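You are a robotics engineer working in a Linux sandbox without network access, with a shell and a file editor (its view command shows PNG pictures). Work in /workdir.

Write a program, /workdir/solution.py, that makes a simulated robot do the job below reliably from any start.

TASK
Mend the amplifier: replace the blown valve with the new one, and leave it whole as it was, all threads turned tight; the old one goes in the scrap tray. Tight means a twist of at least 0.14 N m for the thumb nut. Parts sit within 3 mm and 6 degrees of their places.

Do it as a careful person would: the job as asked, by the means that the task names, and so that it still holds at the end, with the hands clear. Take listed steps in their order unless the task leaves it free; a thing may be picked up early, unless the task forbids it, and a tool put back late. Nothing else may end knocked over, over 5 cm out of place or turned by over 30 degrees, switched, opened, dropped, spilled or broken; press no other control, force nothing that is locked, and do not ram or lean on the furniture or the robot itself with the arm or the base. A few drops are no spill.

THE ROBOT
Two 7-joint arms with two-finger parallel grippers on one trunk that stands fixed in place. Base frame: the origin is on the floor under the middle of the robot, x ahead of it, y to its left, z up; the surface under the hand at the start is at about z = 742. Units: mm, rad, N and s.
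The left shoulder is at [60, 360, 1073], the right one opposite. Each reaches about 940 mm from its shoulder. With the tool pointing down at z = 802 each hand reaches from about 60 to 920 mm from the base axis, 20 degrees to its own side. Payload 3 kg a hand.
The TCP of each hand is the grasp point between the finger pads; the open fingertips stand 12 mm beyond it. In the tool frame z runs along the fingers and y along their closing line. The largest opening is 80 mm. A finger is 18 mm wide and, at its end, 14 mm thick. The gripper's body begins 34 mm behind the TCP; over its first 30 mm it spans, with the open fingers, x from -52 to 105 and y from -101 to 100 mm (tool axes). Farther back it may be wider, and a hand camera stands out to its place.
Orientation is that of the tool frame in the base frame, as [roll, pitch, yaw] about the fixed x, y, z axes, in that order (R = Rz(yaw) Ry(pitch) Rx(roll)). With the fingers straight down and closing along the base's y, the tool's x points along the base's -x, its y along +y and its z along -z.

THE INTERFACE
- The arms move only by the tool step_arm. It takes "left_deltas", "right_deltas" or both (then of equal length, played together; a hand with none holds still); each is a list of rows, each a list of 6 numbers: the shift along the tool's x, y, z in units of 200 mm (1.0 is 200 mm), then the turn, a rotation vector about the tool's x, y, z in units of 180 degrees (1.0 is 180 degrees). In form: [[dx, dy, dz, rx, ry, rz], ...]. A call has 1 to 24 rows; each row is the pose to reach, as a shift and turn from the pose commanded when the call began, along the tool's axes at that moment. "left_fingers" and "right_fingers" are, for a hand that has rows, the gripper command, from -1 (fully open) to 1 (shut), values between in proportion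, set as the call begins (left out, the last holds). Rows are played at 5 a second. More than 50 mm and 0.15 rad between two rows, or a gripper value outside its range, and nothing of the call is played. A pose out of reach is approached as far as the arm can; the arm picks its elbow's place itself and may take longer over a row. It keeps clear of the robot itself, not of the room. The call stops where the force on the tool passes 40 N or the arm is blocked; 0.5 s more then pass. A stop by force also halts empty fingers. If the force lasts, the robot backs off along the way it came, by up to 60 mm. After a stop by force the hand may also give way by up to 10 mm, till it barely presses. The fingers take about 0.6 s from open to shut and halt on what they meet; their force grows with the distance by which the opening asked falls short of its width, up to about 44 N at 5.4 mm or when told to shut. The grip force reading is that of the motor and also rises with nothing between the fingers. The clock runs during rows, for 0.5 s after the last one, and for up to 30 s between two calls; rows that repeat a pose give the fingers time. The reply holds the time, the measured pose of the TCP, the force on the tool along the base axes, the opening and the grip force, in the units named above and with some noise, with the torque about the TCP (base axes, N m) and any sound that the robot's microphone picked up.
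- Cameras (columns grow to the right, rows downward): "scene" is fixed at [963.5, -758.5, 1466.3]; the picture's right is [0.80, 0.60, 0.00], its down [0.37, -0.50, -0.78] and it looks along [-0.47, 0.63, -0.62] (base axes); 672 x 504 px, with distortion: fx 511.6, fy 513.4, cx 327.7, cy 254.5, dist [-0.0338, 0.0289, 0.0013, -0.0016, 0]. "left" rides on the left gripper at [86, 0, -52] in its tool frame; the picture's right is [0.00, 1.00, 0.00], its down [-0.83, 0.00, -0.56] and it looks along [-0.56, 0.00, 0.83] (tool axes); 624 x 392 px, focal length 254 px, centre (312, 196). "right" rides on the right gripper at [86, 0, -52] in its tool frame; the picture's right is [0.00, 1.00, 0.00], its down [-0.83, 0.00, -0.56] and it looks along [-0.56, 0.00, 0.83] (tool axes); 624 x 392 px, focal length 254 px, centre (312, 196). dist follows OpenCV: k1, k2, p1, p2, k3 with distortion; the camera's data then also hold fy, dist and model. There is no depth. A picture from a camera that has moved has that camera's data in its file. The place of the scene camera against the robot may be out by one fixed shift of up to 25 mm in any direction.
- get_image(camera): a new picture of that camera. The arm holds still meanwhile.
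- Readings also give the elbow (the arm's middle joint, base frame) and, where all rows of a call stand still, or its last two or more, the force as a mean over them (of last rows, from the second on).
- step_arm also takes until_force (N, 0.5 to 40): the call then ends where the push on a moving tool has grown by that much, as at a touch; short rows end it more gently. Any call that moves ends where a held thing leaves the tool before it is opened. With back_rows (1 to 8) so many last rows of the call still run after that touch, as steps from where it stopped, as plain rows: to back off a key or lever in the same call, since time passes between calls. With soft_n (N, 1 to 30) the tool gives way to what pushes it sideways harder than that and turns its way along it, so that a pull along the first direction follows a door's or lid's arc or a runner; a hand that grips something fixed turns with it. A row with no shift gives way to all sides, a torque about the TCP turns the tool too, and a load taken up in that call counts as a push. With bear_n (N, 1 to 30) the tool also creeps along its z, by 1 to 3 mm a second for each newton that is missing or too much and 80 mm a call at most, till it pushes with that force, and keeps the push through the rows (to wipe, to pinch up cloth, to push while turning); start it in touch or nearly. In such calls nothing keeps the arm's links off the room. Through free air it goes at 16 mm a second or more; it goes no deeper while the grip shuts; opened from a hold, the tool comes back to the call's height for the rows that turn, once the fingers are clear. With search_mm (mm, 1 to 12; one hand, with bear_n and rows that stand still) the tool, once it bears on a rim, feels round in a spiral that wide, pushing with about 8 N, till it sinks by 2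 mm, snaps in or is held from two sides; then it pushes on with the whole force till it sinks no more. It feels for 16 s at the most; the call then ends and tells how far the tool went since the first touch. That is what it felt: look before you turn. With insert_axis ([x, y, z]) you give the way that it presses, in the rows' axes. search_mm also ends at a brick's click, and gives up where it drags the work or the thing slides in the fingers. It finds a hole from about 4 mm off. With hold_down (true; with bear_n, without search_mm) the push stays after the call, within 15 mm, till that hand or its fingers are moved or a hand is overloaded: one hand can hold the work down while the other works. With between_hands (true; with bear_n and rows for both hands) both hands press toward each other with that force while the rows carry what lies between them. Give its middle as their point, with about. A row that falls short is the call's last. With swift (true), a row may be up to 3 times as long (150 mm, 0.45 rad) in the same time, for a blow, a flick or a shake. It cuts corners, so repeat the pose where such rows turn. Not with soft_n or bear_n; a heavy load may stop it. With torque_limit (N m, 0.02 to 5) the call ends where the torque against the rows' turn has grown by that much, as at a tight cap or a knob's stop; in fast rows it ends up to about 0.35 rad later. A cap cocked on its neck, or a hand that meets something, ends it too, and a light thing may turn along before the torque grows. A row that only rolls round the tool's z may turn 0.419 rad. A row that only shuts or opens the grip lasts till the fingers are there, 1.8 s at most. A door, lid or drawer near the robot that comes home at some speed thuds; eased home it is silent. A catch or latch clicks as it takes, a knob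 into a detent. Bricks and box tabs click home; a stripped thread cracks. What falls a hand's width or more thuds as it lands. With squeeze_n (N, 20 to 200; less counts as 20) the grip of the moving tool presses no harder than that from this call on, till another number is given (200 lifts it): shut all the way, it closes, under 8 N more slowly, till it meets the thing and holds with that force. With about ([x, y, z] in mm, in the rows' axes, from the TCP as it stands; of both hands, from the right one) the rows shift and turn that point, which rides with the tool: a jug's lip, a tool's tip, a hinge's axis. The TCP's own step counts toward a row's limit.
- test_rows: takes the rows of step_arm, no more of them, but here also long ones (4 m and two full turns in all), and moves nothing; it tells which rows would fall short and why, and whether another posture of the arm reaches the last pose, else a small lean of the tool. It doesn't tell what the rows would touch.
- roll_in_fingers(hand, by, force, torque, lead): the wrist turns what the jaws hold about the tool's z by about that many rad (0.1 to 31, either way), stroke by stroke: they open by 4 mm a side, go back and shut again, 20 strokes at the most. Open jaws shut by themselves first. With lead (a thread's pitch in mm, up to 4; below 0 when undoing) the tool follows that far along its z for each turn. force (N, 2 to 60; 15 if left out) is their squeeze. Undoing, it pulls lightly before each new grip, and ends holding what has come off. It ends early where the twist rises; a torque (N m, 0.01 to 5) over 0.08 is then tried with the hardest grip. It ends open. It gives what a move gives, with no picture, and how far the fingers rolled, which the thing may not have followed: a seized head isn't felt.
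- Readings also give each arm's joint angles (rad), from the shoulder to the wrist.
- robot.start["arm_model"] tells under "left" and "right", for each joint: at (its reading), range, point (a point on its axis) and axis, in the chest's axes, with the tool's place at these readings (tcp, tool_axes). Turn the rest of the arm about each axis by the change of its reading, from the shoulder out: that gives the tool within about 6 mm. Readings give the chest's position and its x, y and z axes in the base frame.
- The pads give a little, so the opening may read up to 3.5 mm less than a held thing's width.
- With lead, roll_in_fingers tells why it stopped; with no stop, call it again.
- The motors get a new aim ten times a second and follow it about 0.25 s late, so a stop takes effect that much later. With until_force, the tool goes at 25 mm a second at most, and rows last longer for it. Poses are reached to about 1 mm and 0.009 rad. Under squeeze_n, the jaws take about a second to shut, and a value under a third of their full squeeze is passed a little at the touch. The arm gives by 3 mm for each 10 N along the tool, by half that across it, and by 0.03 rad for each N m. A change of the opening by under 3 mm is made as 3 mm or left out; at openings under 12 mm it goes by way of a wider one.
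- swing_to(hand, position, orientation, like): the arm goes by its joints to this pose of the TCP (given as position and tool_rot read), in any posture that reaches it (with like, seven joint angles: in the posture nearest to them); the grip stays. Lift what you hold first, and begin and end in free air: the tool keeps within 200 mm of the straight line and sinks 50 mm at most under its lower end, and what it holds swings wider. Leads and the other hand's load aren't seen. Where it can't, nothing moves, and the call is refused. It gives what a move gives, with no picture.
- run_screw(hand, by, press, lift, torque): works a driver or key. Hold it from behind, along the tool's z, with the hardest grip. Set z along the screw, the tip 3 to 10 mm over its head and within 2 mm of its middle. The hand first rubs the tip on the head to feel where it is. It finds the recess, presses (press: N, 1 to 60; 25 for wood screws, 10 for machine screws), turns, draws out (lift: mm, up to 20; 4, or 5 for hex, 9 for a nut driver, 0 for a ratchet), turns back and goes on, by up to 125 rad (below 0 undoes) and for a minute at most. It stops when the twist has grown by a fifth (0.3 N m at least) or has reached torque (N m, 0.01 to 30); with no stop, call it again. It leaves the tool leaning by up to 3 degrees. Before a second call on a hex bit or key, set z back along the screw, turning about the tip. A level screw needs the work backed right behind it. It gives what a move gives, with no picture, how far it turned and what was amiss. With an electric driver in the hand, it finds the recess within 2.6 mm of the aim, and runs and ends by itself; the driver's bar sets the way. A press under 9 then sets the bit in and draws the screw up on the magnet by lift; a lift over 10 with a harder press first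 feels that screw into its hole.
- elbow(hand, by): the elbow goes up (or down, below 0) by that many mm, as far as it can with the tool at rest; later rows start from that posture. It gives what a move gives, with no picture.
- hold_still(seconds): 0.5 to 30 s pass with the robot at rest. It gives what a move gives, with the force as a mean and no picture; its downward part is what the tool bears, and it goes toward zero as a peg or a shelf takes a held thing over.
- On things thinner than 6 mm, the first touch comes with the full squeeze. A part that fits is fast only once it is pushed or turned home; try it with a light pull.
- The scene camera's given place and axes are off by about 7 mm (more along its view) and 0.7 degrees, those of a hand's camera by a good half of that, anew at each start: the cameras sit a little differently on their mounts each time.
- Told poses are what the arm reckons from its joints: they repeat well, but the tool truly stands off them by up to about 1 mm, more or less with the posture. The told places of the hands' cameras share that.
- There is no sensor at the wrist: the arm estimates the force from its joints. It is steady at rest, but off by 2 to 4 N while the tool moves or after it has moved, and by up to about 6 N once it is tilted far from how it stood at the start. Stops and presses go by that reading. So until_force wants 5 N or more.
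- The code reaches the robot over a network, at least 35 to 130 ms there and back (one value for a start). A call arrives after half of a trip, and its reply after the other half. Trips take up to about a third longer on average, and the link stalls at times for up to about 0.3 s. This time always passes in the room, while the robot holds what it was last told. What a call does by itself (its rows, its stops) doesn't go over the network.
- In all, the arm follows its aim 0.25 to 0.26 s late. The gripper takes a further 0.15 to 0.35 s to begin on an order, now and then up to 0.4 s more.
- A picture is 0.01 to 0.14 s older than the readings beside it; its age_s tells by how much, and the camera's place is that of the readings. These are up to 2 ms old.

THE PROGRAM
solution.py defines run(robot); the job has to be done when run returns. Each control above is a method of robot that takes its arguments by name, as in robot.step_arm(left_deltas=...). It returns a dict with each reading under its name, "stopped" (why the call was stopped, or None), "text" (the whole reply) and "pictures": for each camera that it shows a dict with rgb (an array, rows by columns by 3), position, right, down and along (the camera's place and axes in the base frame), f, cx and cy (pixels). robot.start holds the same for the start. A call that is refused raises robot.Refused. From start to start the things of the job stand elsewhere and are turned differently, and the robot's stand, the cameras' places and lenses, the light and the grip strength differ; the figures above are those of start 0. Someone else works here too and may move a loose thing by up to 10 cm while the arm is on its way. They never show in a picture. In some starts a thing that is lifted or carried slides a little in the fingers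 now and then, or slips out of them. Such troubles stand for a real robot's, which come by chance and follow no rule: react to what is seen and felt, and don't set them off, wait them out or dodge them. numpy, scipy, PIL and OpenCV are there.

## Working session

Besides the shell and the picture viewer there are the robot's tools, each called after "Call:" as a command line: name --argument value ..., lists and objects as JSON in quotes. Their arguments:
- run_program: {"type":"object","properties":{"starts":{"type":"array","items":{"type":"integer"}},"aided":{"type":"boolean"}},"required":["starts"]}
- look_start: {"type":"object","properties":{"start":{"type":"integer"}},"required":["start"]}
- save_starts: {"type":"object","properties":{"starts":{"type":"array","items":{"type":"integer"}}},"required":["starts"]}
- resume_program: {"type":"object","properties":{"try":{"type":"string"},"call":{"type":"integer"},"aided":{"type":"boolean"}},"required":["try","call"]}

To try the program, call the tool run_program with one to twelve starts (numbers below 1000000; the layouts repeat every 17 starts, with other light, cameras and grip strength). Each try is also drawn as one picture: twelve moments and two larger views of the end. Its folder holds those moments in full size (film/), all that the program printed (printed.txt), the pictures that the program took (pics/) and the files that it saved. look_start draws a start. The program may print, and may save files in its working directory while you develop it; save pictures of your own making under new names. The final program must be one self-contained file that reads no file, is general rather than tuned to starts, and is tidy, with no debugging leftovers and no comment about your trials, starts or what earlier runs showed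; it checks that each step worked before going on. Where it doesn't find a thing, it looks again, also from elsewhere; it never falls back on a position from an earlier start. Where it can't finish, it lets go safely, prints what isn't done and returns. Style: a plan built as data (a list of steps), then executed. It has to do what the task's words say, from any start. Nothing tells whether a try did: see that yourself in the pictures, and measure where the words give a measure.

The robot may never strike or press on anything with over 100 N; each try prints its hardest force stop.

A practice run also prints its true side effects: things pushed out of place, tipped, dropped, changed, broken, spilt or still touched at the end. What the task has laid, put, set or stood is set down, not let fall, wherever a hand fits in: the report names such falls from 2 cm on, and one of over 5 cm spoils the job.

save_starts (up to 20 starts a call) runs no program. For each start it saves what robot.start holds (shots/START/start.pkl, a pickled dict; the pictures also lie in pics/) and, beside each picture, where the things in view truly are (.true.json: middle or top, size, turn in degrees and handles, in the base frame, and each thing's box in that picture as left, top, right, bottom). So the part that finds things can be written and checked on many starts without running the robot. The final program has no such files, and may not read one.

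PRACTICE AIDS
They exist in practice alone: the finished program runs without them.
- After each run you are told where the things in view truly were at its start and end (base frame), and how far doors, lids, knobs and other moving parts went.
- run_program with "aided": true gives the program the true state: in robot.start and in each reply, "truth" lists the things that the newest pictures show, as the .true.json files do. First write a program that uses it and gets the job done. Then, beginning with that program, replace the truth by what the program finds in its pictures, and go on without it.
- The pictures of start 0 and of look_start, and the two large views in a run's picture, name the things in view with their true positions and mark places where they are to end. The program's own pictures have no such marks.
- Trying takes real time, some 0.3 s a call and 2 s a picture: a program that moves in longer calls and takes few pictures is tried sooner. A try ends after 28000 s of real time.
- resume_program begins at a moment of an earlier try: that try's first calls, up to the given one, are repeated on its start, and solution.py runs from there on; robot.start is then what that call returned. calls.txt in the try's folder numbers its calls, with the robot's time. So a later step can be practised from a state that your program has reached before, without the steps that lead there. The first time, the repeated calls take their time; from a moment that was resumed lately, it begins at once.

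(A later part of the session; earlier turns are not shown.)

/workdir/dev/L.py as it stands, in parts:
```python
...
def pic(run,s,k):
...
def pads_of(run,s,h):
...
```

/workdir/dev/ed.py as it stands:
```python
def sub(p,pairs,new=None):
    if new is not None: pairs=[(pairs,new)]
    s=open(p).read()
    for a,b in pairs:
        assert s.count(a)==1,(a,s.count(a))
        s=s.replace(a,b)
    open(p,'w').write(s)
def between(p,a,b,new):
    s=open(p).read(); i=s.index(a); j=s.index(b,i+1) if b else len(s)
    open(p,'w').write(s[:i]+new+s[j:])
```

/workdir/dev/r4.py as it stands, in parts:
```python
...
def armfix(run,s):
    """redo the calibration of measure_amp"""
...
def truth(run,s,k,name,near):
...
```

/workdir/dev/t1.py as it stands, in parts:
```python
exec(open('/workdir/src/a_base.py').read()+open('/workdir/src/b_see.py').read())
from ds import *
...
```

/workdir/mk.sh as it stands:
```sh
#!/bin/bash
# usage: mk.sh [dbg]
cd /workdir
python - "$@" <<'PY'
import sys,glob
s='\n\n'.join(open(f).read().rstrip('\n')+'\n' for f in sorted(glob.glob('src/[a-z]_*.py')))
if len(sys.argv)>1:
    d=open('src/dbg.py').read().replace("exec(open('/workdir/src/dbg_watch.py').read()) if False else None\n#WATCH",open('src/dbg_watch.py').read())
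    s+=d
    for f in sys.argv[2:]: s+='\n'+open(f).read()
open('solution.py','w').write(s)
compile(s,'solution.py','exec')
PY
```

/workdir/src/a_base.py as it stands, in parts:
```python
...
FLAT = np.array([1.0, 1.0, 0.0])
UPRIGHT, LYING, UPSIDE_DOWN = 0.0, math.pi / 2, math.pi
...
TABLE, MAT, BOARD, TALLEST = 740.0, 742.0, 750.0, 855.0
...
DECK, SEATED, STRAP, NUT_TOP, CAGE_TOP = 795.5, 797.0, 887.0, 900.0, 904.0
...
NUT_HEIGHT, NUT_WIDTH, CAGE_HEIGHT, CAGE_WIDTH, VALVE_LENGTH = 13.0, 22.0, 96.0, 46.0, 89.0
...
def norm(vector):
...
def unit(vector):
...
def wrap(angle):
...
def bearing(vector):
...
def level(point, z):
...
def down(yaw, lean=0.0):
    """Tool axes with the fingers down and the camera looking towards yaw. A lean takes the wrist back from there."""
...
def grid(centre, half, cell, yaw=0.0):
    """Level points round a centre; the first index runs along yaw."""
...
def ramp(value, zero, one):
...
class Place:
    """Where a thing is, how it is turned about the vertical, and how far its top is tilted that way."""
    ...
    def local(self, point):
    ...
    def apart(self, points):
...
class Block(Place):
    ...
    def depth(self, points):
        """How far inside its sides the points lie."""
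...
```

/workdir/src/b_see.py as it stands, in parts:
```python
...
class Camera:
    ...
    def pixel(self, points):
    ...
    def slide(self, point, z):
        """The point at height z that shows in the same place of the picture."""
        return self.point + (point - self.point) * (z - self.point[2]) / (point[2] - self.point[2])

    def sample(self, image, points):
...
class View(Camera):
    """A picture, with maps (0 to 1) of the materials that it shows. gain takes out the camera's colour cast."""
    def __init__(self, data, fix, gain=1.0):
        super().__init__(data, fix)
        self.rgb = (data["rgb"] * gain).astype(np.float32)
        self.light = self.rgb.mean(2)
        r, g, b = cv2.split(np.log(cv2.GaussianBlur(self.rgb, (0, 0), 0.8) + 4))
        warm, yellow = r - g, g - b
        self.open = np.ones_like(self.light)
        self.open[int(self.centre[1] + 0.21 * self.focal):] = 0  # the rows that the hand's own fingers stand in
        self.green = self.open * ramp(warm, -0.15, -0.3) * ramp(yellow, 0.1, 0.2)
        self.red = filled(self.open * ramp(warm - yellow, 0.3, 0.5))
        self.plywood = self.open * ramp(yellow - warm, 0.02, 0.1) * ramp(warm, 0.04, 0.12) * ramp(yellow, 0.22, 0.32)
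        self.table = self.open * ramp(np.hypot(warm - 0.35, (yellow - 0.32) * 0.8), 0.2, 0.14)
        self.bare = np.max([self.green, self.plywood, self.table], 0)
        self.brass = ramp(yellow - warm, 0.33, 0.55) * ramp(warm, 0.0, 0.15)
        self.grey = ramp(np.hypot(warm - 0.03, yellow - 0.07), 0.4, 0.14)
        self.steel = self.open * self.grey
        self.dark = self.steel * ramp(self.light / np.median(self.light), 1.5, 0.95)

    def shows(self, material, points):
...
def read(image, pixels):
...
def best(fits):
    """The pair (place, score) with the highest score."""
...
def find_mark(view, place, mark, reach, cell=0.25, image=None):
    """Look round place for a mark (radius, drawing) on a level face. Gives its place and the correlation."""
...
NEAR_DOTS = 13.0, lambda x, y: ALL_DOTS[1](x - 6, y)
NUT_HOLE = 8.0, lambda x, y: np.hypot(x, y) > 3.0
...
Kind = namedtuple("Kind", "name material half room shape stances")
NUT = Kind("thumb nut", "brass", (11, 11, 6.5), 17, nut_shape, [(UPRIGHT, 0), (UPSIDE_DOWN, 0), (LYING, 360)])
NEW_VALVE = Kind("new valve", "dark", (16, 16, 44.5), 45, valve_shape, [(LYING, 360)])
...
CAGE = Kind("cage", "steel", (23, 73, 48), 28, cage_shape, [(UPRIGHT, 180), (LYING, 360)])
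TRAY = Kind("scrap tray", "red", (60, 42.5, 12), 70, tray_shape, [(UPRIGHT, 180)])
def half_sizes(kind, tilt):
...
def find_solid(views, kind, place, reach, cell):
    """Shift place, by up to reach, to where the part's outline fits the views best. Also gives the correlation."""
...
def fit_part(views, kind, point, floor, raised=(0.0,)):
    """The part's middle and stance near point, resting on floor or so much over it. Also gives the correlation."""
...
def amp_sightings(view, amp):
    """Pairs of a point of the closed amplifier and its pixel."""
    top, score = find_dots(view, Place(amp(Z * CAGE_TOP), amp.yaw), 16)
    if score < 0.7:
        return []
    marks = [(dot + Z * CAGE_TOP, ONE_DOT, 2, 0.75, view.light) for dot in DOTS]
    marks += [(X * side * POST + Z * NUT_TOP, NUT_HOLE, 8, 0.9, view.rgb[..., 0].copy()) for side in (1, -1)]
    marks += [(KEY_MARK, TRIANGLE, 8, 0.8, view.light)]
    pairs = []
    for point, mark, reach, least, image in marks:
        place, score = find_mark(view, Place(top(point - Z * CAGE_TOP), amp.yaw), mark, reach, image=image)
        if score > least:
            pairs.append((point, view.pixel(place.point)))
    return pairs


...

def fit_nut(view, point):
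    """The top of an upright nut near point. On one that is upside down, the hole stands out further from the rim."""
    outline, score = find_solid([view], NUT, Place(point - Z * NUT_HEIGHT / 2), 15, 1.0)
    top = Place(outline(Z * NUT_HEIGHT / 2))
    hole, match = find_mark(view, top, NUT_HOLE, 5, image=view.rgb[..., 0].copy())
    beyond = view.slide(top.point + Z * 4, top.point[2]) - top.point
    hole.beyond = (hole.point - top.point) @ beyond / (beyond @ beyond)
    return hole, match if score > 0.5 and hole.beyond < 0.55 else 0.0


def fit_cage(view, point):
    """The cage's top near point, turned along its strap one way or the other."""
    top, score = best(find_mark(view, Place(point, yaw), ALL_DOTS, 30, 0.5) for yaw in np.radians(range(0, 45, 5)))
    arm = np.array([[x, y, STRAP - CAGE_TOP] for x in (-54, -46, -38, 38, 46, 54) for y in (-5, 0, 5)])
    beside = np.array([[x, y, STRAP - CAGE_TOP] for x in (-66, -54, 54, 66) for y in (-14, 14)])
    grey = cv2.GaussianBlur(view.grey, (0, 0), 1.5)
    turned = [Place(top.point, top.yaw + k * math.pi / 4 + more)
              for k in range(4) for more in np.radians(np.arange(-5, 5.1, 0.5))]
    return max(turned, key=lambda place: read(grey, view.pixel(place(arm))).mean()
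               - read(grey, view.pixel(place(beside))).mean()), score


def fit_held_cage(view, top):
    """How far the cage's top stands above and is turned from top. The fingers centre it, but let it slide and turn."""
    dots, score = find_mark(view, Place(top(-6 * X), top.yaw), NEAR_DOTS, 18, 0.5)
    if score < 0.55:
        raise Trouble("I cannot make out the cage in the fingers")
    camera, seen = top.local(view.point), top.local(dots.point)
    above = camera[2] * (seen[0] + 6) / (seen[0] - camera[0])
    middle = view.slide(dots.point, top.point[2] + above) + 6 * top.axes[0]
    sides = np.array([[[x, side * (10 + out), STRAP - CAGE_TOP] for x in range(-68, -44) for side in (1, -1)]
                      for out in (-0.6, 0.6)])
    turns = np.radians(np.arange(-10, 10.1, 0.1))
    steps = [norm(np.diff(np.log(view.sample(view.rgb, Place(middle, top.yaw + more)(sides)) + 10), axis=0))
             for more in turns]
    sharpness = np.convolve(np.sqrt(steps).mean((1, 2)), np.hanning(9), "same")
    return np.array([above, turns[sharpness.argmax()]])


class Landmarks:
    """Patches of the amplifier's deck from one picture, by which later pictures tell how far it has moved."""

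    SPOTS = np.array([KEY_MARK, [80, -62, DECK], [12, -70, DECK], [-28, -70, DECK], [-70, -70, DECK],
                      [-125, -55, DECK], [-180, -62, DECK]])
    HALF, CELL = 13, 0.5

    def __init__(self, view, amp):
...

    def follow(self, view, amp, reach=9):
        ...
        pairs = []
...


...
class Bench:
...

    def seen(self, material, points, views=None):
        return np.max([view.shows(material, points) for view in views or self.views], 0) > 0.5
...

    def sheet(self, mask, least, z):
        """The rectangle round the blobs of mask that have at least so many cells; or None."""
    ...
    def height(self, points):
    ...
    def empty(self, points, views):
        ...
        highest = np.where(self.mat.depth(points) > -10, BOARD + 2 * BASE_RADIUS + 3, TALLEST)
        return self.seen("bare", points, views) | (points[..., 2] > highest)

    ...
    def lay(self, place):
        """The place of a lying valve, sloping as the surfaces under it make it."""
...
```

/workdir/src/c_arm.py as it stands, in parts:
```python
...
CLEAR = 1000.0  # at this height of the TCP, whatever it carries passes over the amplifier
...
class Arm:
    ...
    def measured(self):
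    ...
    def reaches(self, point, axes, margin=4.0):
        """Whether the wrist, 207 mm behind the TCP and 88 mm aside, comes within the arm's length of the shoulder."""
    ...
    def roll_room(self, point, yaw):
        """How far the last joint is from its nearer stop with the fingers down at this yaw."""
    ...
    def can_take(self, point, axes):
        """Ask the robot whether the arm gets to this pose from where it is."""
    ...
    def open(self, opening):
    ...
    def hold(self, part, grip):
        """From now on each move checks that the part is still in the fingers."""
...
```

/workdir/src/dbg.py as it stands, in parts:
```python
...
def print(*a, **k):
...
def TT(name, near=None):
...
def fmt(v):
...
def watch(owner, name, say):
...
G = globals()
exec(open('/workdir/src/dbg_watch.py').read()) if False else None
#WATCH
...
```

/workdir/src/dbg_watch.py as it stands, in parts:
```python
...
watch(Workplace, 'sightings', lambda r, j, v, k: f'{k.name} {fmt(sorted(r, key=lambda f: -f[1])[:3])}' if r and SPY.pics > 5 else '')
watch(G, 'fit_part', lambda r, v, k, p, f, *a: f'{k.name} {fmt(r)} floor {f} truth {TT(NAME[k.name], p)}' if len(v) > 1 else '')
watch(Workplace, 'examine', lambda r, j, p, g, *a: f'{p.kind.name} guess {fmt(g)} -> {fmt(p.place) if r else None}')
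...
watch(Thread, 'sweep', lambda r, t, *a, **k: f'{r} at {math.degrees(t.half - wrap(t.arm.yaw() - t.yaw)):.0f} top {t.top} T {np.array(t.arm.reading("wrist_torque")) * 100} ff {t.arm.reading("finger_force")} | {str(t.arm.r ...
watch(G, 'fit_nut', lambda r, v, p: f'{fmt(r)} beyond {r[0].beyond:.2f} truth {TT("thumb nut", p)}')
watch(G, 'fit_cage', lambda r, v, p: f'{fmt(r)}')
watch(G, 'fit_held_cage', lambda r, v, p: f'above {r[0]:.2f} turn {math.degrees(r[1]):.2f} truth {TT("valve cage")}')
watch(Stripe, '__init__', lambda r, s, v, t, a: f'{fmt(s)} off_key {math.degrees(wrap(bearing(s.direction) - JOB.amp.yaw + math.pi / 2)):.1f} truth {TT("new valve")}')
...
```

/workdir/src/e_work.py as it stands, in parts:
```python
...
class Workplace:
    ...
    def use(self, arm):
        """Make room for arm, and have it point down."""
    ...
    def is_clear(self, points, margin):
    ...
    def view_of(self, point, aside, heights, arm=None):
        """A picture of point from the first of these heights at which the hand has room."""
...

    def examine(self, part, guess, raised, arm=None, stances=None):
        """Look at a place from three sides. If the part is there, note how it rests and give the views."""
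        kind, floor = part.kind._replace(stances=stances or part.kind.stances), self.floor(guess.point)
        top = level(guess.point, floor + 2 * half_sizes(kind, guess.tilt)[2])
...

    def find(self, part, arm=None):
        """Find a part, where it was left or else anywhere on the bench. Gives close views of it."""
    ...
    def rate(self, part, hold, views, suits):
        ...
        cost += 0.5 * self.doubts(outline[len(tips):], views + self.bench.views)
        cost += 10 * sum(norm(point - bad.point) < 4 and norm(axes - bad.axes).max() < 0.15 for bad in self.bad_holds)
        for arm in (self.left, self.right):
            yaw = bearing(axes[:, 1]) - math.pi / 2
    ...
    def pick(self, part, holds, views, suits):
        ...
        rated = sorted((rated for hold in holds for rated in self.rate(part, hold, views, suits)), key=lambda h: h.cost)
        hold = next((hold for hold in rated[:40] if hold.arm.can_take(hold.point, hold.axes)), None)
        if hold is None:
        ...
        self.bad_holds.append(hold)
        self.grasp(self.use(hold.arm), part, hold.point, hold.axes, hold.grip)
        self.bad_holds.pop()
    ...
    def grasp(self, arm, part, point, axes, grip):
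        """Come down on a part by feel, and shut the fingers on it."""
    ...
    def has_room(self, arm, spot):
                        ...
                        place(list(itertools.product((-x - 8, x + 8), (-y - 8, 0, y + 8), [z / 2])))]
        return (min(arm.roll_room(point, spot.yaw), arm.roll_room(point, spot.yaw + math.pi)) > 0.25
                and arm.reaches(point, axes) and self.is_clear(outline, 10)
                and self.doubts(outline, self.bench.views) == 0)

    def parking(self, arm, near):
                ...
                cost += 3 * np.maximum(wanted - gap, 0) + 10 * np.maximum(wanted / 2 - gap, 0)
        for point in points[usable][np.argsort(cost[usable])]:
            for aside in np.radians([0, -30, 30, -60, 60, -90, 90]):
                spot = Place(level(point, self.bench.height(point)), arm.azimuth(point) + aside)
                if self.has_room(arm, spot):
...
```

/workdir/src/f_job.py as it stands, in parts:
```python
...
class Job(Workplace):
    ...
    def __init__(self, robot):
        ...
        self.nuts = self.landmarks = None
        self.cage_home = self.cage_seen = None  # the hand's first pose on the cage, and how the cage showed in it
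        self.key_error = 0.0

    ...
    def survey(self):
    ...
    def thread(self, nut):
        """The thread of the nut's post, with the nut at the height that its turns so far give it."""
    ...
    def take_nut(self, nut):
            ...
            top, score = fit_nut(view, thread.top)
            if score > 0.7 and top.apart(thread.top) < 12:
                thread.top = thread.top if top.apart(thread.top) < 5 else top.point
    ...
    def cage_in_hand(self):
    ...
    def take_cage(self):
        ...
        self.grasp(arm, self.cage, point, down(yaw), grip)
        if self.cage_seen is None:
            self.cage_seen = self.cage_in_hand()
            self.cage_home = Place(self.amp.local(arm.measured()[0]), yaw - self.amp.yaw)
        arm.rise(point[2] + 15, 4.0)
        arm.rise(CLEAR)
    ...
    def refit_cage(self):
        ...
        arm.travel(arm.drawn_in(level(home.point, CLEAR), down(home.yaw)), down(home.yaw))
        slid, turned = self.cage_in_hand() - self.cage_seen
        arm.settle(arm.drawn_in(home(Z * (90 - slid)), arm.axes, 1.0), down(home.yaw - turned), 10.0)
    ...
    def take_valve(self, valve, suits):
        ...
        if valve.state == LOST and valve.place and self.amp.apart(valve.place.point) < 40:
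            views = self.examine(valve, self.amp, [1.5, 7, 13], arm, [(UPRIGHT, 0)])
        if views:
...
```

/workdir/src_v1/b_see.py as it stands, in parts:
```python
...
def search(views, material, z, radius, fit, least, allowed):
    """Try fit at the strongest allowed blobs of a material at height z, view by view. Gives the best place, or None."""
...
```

```bash
cd /workdir; python - <<'E'
import sys; sys.path.insert(0,'dev')
from ed import *
sub('src/b_see.py','[(UPRIGHT, 0), (UPSIDE_DOWN, 0), (LYING, 360)])','[(UPRIGHT, 0), (LYING, 360)])')
between('src/b_see.py','def fit_nut(view, point):','def fit_cage(','''def fit_nut(view, point):
    """The top of a nut that lies flat near point. If it is upside down, its hole stands out further from its rim."""
    outline, score = find_solid([view], NUT, Place(point - Z * NUT_HEIGHT / 2), 15, 1.0)
    top = Place(outline(Z * NUT_HEIGHT / 2))
    hole, match = find_mark(view, top, NUT_HOLE, 5, image=view.rgb[..., 0].copy())
    hub = view.slide(top.point + Z * 4, top.point[2]) - top.point
    turned_over = (hole.point - top.point) @ hub > 0.4 * hub @ hub
    return Place(hole.point, 0.0, UPSIDE_DOWN if turned_over else UPRIGHT), match if score > 0.5 else 0.0


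''')
sub('src/b_see.py','''    """The cage's top near point, turned along its strap one way or the other."""''','''    """The top of the cage standing near point, turned across its strap one way or the other."""''')
between('src/b_see.py','''    arm = np.array([[x, y, STRAP - CAGE_TOP] for x in (-54''','''def fit_held_cage''','''    arm = np.array([[x, y, STRAP - CAGE_TOP] for y in (-54, -46, -38, 38, 46, 54) for x in (-5, 0, 5)])
    beside = np.array([[x, y, STRAP - CAGE_TOP] for y in (-66, -54, 54, 66) for x in (-14, 14)])
    grey = cv2.GaussianBlur(view.grey, (0, 0), 1.5)
    turned = [Place(top.point, top.yaw + k * math.pi / 4 + more)
              for k in range(4) for more in np.radians(np.arange(-5, 5.1, 0.5))]
    return max(turned, key=lambda place: read(grey, view.pixel(place(arm))).mean()
               - read(grey, view.pixel(place(beside))).mean()), score


def align(views, fits):
    """Shift the views till their fits of one thing agree: the camera's error turns with the hand. Gives the point."""
    good = [(view, place.point) for view, (place, score) in zip(views, fits) if score > 0.5]
    rows, seen = [[0, 0, 0.2, 0], [0, 0, 0, 0.2]], [0, 0]
    for view, point in good or [(views[0], fits[0][0].point)]:
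        x, y, _ = unit((point - view.point) * FLAT)
        rows, seen = rows + [[1, 0, x, -y], [0, 1, y, x]], seen + list(point[:2])
    common = np.r_[np.linalg.lstsq(np.array(rows), np.array(seen), rcond=None)[0][:2], fits[0][0].point[2]]
    for view, point in good:
        view.point = view.point + common - point
    return common


def fit_loose(views, kind, point, floor, raised):
    """The middle and stance of a part near point, from three close views. Also gives the correlation."""
    place, _ = fit_part(views, kind, point, floor, raised)
    floor = place.point[2] - half_sizes(kind, place.tilt)[2]
    if kind in (NUT, CAGE):
        top = level(place.point, floor + 2 * kind.half[2])
        fits = [fit_nut(view, top) if kind is NUT else fit_cage(view, top) for view in views]
        good = [fit for fit in fits if fit[1] > 0.75]
        if len(good) > 1:
            tilt = UPSIDE_DOWN if sum(face.tilt == UPSIDE_DOWN for face, _ in good) > len(good) / 2 else UPRIGHT
            return Place(align(views, fits) - Z * kind.half[2], best(good)[0].yaw, tilt), best(good)[1]
        kind = kind._replace(stances=[(LYING, 360)])
        place, _ = fit_part(views, kind, place.point, floor)
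    point = align(views, [find_solid([view], kind, place, 10, 1.0) for view in views])
    return fit_part(views, kind, point, floor)


''')
between('src/e_work.py','''        kind, floor = part.kind._replace(stances=stances''','''    def find(self, part''','''        kind, floor = kind or part.kind, self.floor(guess.point)
        top = level(guess.point, floor + 2 * half_sizes(kind, guess.tilt)[2])
        views = [self.view_of(top, aside, [880, 930, CLEAR, 1060], arm) for aside in (-1.2, 0.0, 1.2)]
        place, score = fit_loose(views, kind, top, floor, raised)
        if score < 0.6:
            return None
        if kind is CAGE and place.tilt == UPRIGHT:  # of its two like ends, keep to the one that was known
            place = Place(place.point, part.place.yaw + wrap(2 * (place.yaw - part.place.yaw)) / 2)
        elif kind not in (NUT, CAGE) and place.tilt == LYING:
            place = self.bench.lay(place)
        part.place = place
        return views

''')
sub('src/e_work.py','arm=None, stances=None):','arm=None, kind=None):')
sub('src/f_job.py','self.examine(valve, self.amp, [1.5, 7, 13], arm, [(UPRIGHT, 0)])','self.examine(valve, self.amp, [1.5, 7, 13], arm, valve.kind._replace(stances=[(UPRIGHT, 0)]))')
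sub('src/f_job.py','if score > 0.7 and top.apart(thread.top) < 12:','if score > 0.7 and top.tilt == UPRIGHT and top.apart(thread.top) < 12:')
sub('src/dbg_watch.py',"""f'{fmt(r)} beyond {r[0].beyond:.2f} truth {TT("thumb nut", p)}')""","""f'{fmt(r)}' if r[1] > 0.5 else '')""")
sub('src/dbg_watch.py',"watch(G, 'fit_part', lambda","watch(G, 'fit_loose', lambda")
sub('src/dbg_watch.py',"""watch(G, 'fit_cage', lambda r, v, p: f'{fmt(r)}')\n""","")
E
cd dev; cat > r7.py <<'E'
from r4 import *
import time
K={'thumb nut':NUT,'cage':CAGE,'new valve':NEW_VALVE,'scrap tray':TRAY}; N={'cage':'valve cage'}
for a in sys.argv[1:]:
    run,s=map(int,a.split(':')); h,fix,g,amp,b=armfix(run,s); n=0
    for l in open(rd(run,s)+'/log.txt'):
        m=re.search(r'p(\d+)\] fit_(?:part|loose): (.*?) \(<\[(.*?)\].*floor ([\d.]+)',l)
        if not m: continue
        k=int(m.group(1)); p=np.array(m.group(3).split(),float); name=m.group(2); n+=1
        if n>13: break
        hh=list(pic(run,s,k)[1]['pictures'])[0]; t=truth(run,s,k,N.get(name,name),p)
        vs=[View(pic(run,s,j)[0],fix if hh==h else pads_of(run,s,hh).fix,g if hh==h else 1.) for j in (k-2,k-1,k)]
        t0=time.time(); pl,sc=fit_loose(vs,K[name],p,float(m.group(4)),[0])
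        print(s,k,name,'was',(p-t['centre'])[:2],'now',(pl.point-t['centre'])[:2],f'yaw {math.degrees(wrap(pl.yaw-math.radians(t["yaw"]))):.0f} tilt {math.degrees(pl.tilt):.0f}/{t["tilt"]} sc {sc:.2f} {time.time()-t0:.1f}s')
E
python r7.py 25:5 25:3 25:16
```

```text
5 20 scrap tray was [2.2 1.4] now [-0.25 -0.09] yaw 0 tilt 0/0 sc 0.93 0.8s
5 23 scrap tray was [2.1 1.3] now [-0.39 -0.  ] yaw 0 tilt 0/0 sc 0.93 0.7s
5 26 new valve was [0.9 1.8] now [-0.11  1.78] yaw 93 tilt 90/92 sc 0.89 0.7s
5 35 cage was [ -1.4 -10.5] now [-0.43 -1.08] yaw -92 tilt 0/0 sc 0.94 1.4s
5 41 thumb nut was [-1.3 -0.9] now [-1.02 -1.26] yaw 158 tilt 0/0 sc 1.00 0.1s
5 44 thumb nut was [-3.6 -1.2] now [-1.03 -0.63] yaw 90 tilt 90/90 sc 0.91 0.4s
5 47 thumb nut was [-3.8 -0.2] now [-2.85  0.3 ] yaw 40 tilt 0/0 sc 0.99 0.2s
5 58 thumb nut was [-2.1 -1.7] now [-1.62 -1.33] yaw 39 tilt 0/0 sc 1.00 0.2s
5 61 thumb nut was [-2.  -2.4] now [-1.37 -0.85] yaw 83 tilt 90/90 sc 0.90 0.4s
5 72 thumb nut was [-47.9 -92.7] now [-52.07 -90.25] yaw -123 tilt 90/90 sc 0.62 0.4s
5 83 thumb nut was [-4.8  4.6] now [-3.88  4.57] yaw -81 tilt 90/90 sc 0.93 0.4s
5 94 thumb nut was [-285.8 -128.6] now [-280.27 -112.98] yaw -141 tilt 90/0 sc 0.00 0.4s
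5 97 thumb nut was [-76.6 -56.4] now [-77.28 -53.94] yaw 91 tilt 90/0 sc 0.41 0.5s
3 19 scrap tray was [ 5.  -0.4] now [1.4  0.37] yaw -2 tilt 0/0 sc 0.93 0.7s
3 22 scrap tray was [ 5.  -0.3] now [1.46 0.68] yaw 0 tilt 0/0 sc 0.94 0.7s
3 25 new valve was [ 1.5 -2.6] now [-0.41  1.34] yaw 86 tilt 90/81 sc 0.84 0.7s
3 34 new valve was [ 0.7 -1.6] now [-0.42  1.15] yaw 86 tilt 90/81 sc 0.84 0.8s
3 43 new valve was [ 0.8 -1.6] now [-0.32  0.73] yaw 86 tilt 90/81 sc 0.84 0.7s
3 52 new valve was [ 0.6 -1.7] now [-0.35  1.11] yaw 86 tilt 90/81 sc 0.84 0.8s
3 61 new valve was [ 0.6 -1.6] now [-0.36  1.15] yaw 86 tilt 90/81 sc 0.83 0.7s
3 70 new valve was [ 0.5 -1.2] now [-0.46  1.18] yaw 86 tilt 90/81 sc 0.84 0.7s
16 18 scrap tray was [ 3.2 -1.9] now [-0.66 -0.31] yaw -1 tilt 0/0 sc 0.92 0.6s
16 21 scrap tray was [ 3.1 -1.7] now [-0.61 -0.05] yaw -1 tilt 0/0 sc 0.93 0.8s
16 27 new valve was [ 2.3 -2.2] now [ 0.68 -1.52] yaw -85 tilt 90/92 sc 0.88 0.7s
16 34 cage was [-0.1 -2.7] now [-0.35  0.84] yaw -89 tilt 0/0 sc 0.91 1.3s
```

```bash
cd /workdir/dev; cat > r8.py <<'E'
from r4 import *
def held(view, top):
    dots, score = find_mark(view, Place(top(-6 * X), top.yaw), NEAR_DOTS, 18, 0.5)
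    camera, seen = top.local(view.point), top.local(dots.point)
    above = camera[2] * (seen[0] + 6) / (seen[0] - camera[0])
    middle = view.slide(dots.point, top.point[2] + above) + 6 * top.axes[0]
    sides = np.array([[[x, side * (10 + out), STRAP - CAGE_TOP] for x in range(-68, -40) for side in (1, -1)] for out in (-0.6, 0.6)])
    turns = np.radians(np.arange(-10, 10.1, 0.1))
    d = np.array([np.diff(np.log(view.sample(view.rgb, Place(middle, top.yaw + more)(sides)) + 10), axis=0)[0] for more in turns]).reshape(len(turns),-1,2,3)
    old=np.sqrt(norm(d)).mean((1,2))
    new=np.sqrt(norm(np.median(d,1))).sum(1)
    new2=np.sqrt(norm(np.median(d,1))).prod(1)
    new3=np.sqrt(np.percentile(norm(d),35,axis=1)).sum(1)
    r=[]
    for x in (old,new,new2,new3):
        x=np.convolve(x,np.hanning(9),'same'); i=x.argmax(); far=np.abs(turns-turns[i])>0.03
        r+=[math.degrees(turns[i]),x[i]/x[far].max()]
    return r
R=[]
for d in sorted(glob.glob('/workdir/runs/02[2-5]_start*')):
    run,s=map(int,re.findall(r'(\d+)_start(\d+)',d)[0]); h,fix,g,amp,b=armfix(run,s); n=0
    for l in open(d+'/log.txt'):
        m=re.search(r'p(\d+)\] fit_held_cage',l)
        if not m: continue
        n+=1
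        if n>5: break
        p,o=pic(run,s,int(m.group(1))); v=View(p,fix,g)
        ax=np.array([p['right'],p['down'],p['along']]); yaw=bearing(ax[0])-math.pi/2
        tcp=np.array(p['position'])-down(yaw)@[86,0,-52]
        r=held(v,Place(tcp+Z*11,yaw)); R.append(r); print(run,s,m.group(1),np.round(r,1))
E
python r8.py; python L.py 3 1 25:5:81 25:5:82 25:5:83
```

```text
22 11 24 [ 0.1  1.7  0.3  2.1  0.4  2.7 -0.   2. ]
22 3 14 [-0.1  1.6 -0.1  1.9 -0.1  3.1 -0.1  1.7]
23 11 14 [0.2 1.7 0.2 2.1 0.2 3.4 0.2 1.9]
23 16 14 [0.4 1.3 0.2 1.1 0.2 1.  0.3 1.6]
23 3 24 [-0.   1.4  0.1  2.1  0.1  3.8 -0.   1.8]
23 5 14 [-0.7  1.5 -0.6  2.4 -0.6  5.8 -0.7  2. ]
24 11 14 [-0.   1.6 -0.   2.1 -0.   3.6 -0.   2. ]
24 16 14 [0.4 1.1 1.3 1.1 1.7 1.1 0.4 1.4]
24 3 14 [0.2 1.5 0.3 2.1 0.3 4.  0.2 1.8]
24 5 16 [-0.2  1.4 -0.2  2.1 -0.1  3.5 -0.2  1.9]
25 11 14 [-0.   1.7 -0.   2.  -0.   3.3 -0.1  1.8]
25 16 14 [ 0.6  1.2 -0.   1.1 -0.   1.   0.4  1.3]
25 16 35 [ 0.1  1.4 -0.   1.6 -0.   3.1 -0.   1.8]
25 16 36 [ 0.3  1.6  0.4  1.6  0.5  2.5 -0.3  1.6]
25 16 37 [-0.1  1.7 -0.1  1.7 -0.1  2.7 -0.2  1.7]
25 16 38 [-0.2  1.4 -0.1  1.2  1.9  1.  -0.2  1.4]
25 3 15 [-0.1  1.4 -0.   2.   0.1  3.6 -0.   1.6]
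25 5 16 [-0.1  1.4 -0.4  2.1 -0.6  3.1 -0.   1.9]
25 5 36 [-0.2  1.5 -0.2  1.2 -0.2  2.7 -0.2  1.5]
25 5 37 [-0.3  1.4 -0.4  2.3 -0.3  4.  -0.3  1.8]
```

View /workdir/v/a.png

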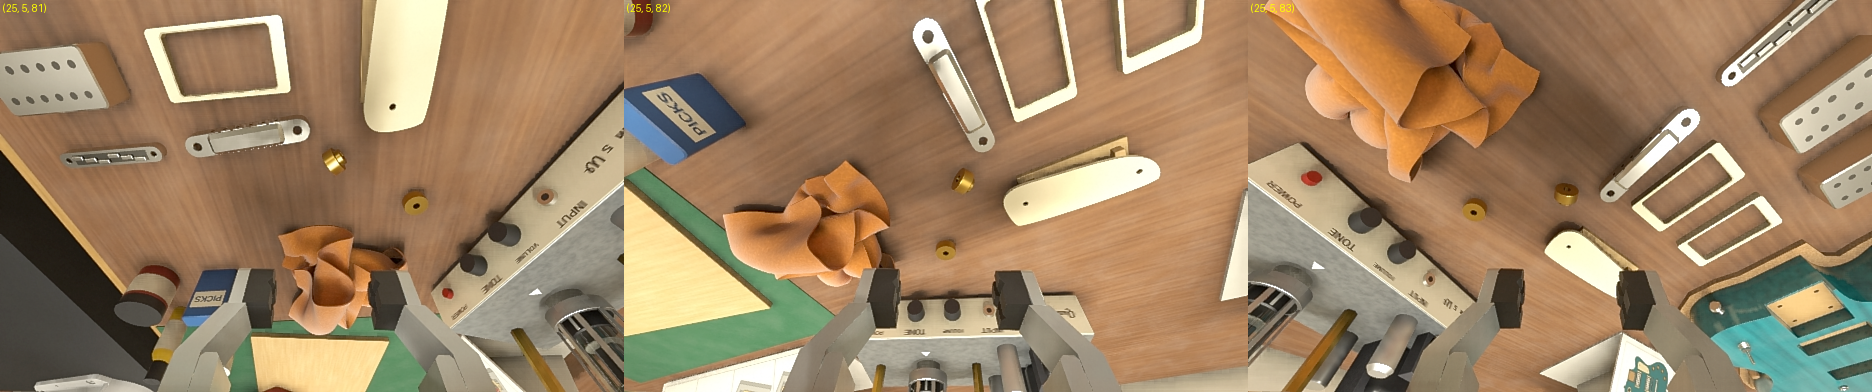

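```bash
cd /workdir/dev; cat > r9.py <<'E'
from r4 import *
for k in (81,82,83): print([ (t['centre'],t['yaw']) for t in pic(25,5,k)[1]['truth'] if t['name']=='thumb nut' and t['tilt']>10])
for run,s in [(25,3),(25,5),(25,11),(25,16)]+[(19,s) for s in (0,1,2,4,7,8,9,12,13,14,15)]:
  try:
    views,amp,b=survey(run,s); out=[]
    for v in views:
        r,g,bb=cv2.split(np.log(cv2.GaussianBlur(v.rgb,(0,0),.8)+4)); d=(g-bb)-(r-g)
        pts=level(b.points,TABLE); t=v.sample(v.table,pts)>.5; dd=v.sample(d,pts)
        tab=t&(b.mat.depth(pts)<-10)&(pts[...,1]>b.mat.point[1]); ply=(b.board.depth(pts)>10)&(v.sample(v.plywood,pts)>.1); cad=(v.sample(v.bare,pts)>.5)&(b.mat.depth(pts)<-25)&(b.mat.depth(pts)>-150)&(pts[...,1]<b.mat.point[1])&(np.abs(pts[...,0]-b.mat.point[0]+50)<70)
        out.append(' '.join(f'{n}{np.percentile(dd[m],q):.2f}' for n,m,q in(('t',tab,50),('',tab,90),('p',ply,10),('c',cad,10)) if m.sum()>300))
    print(s,' | '.join(out[:4]))
  except Exception as e: print(s,repr(e)[:60])
E
python r9.py
```

```text
[([522.0, 142.0, 750.0], -57.0)]
[([522.0, 142.0, 750.0], -57.0)]
[([522.0, 142.0, 750.0], -57.0)]
3 t-0.04 -0.01 p0.17 c0.21 | t-0.03 -0.01 p0.17 c0.22 | t-0.01 0.06 | t-0.03 0.01 p0.18
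5 t-0.05 -0.01 p0.17 c0.21 | t-0.03 0.00 p0.19 c0.22 | t0.04 0.08 | t0.00 0.04 p0.23
11 t-0.03 0.01 p0.17 c0.22 | t-0.03 0.01 p0.16 c0.20 | t0.01 0.09 | t-0.01 0.06 p0.21
16 t-0.05 -0.03 p0.15 c0.20 | t-0.03 -0.01 p0.18 c0.21 | t0.00 0.08 p0.21 | t-0.01 0.03 p0.21
0 t-0.04 -0.00 p0.16 c0.20 | t-0.02 0.00 p0.18 c0.22 | t-0.00 0.04 p0.22 | t0.01 0.05 p0.22
1 IndexError('list index out of range')
2 IndexError('list index out of range')
4 IndexError('list index out of range')
7 IndexError('list index out of range')
8 t-0.02 0.01 p0.18 c0.21 | t-0.03 -0.01 p0.18 c0.20 | t0.02 0.05 p0.24 | t0.00 0.05
9 t-0.05 0.00 p0.15 c0.21 | t-0.01 0.02 p0.19 c0.24 | t-0.01 0.07 p0.21 | t0.01 0.04
12 t-0.03 0.01 p0.19 c0.22 | t-0.03 0.01 p0.19 c0.22 | t-0.00 0.05 p0.22 | t0.01 0.05
13 t-0.01 0.02 p0.21 c0.24 | t-0.01 0.01 p0.19 c0.24 | t-0.03 0.03 p0.19 | t-0.03 0.02
14 t0.02 0.06 p0.23 c0.28 | t0.00 0.05 p0.21 c0.27 | t-0.01 0.07 p0.19 | t0.01 0.05
15 t-0.05 -0.01 p0.15 c0.20 | t-0.04 -0.01 p0.16 c0.20 | t-0.05 -0.02 p0.16 | t-0.01 0.02 p0.18
```

```bash
cd /workdir; python - <<'E'
import sys; sys.path.insert(0,'dev')
from ed import *
sub('src/b_see.py','''(z - self.point[2]) / (point[2] - self.point[2])''','''(z - self.point[2]) / (point[..., 2:] - self.point[2])''')
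sub('src/b_see.py','''        self.bare = np.max([self.green, self.plywood, self.table], 0)
''','''        self.table *= ramp(yellow - warm, 0.17, 0.11)
''')
between('src/b_see.py','''    def seen(self, material, points, views=None):''','''    def sheet(self''','''    def seen(self, material, points):
        return np.max([view.shows(material, points) for view in self.views], 0) > 0.5

    def bare(self, points, views):
        """Whether any of the views shows the bench's own surface behind each point."""
        shown = []
        for view in views:
            on_board = self.board is not None and self.board.depth(view.slide(points, BOARD)) > -8
            shown += [view.shows("green", points), view.shows("table", points), view.shows("plywood", points) * on_board]
        return np.max(shown, 0) > 0.5

    def was_bare(self, place):
        points = grid(place.point * FLAT, 9, 3.0)
        return self.bare(points + Z * self.height(points)[..., None], self.views).mean() > 0.8

''')
sub('src/b_see.py','''return self.seen("bare", points, views) |''','''return self.bare(points, views) |''')
between('src/b_see.py','''    sides = np.array([[[x, side * (10 + out)''','''class Landmarks''','''    sides = np.array([[[x, side * (10 + out), STRAP - CAGE_TOP] for x in range(-68, -40) for side in (1, -1)]
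                      for out in (-0.6, 0.6)])
    turns = np.radians(np.arange(-10, 10.1, 0.1))
    steps = [norm(np.diff(np.log(view.sample(view.rgb, Place(middle, top.yaw + more)(sides)) + 10), axis=0))
             for more in turns]
    sharpness = np.sqrt(np.percentile(np.reshape(steps, (len(turns), -1, 2)), 35, axis=1)).sum(1)
    return above, turns[np.convolve(sharpness, np.hanning(9), "same").argmax()]


''')
sub('src/e_work.py','if score < 0.6:\n            return None','if score < 0.7:\n            return None')
sub('src/e_work.py','''        cost += 10 * sum(norm(point - bad.point) < 4 and norm(axes - bad.axes).max() < 0.15 for bad in self.bad_holds)
''','''        cost += sum(8 * math.exp(-norm(point - bad.point) / 20 - norm(axes - bad.axes).max()) for bad in self.bad_holds)
''')
sub('src/e_work.py','if hold.arm.can_take(hold.point, hold.axes)), None)','if self.use(hold.arm).can_take(hold.point, hold.axes)), None)')
sub('src/e_work.py','self.grasp(self.use(hold.arm), part,','self.grasp(hold.arm, part,')
sub('src/e_work.py','''        for point in points[usable][np.argsort(cost[usable])]:
            for aside in np.radians([0, -30, 30, -60, 60, -90, 90]):
''','''        asides = [0, -30, 30, -60, 60, -90, 90] if kind in (NUT, CAGE) else [-90, 90]  # a valve is left with both ends free
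        for point in points[usable][np.argsort(cost[usable])]:
            for aside in np.radians(asides):
''')
sub('src/e_work.py','''        return (min(arm.roll_room(point, spot.yaw), arm.roll_room(point, spot.yaw + math.pi)) > 0.25
                and arm.reaches(point, axes) and self.is_clear(outline, 10)
''','''        return (arm.roll_room(point, spot.yaw) > 0.25 and arm.reaches(point, axes) and self.is_clear(outline, 10)
''')
sub('src/f_job.py','''        self.cage_home = self.cage_seen = None  # the hand's first pose on the cage, and how the cage showed in it
''','''        self.cage_home = None  # the hand's first pose on the cage, in the amplifier's frame
''')
sub('src/f_job.py','''        if self.cage_seen is None:
            self.cage_seen = self.cage_in_hand()
            self.cage_home = Place(self.amp.local(arm.measured()[0]), yaw - self.amp.yaw)
''','''        if self.cage_home is None:
            above, _ = self.cage_in_hand()
            self.cage_home = Place(self.amp.local(arm.measured()[0] + Z * above), yaw - self.amp.yaw)
''')
s=open('src/f_job.py').read(); s=s.replace('self.cage_in_hand() - self.cage_seen','self.cage_in_hand()'); open('src/f_job.py','w').write(s)
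E
grep -n "rise(point\[2\] + 15" src/f_job.py; ./mk.sh dbg && echo ok
```

```text
223:        arm.rise(point[2] + 15, 4.0)
ok
```

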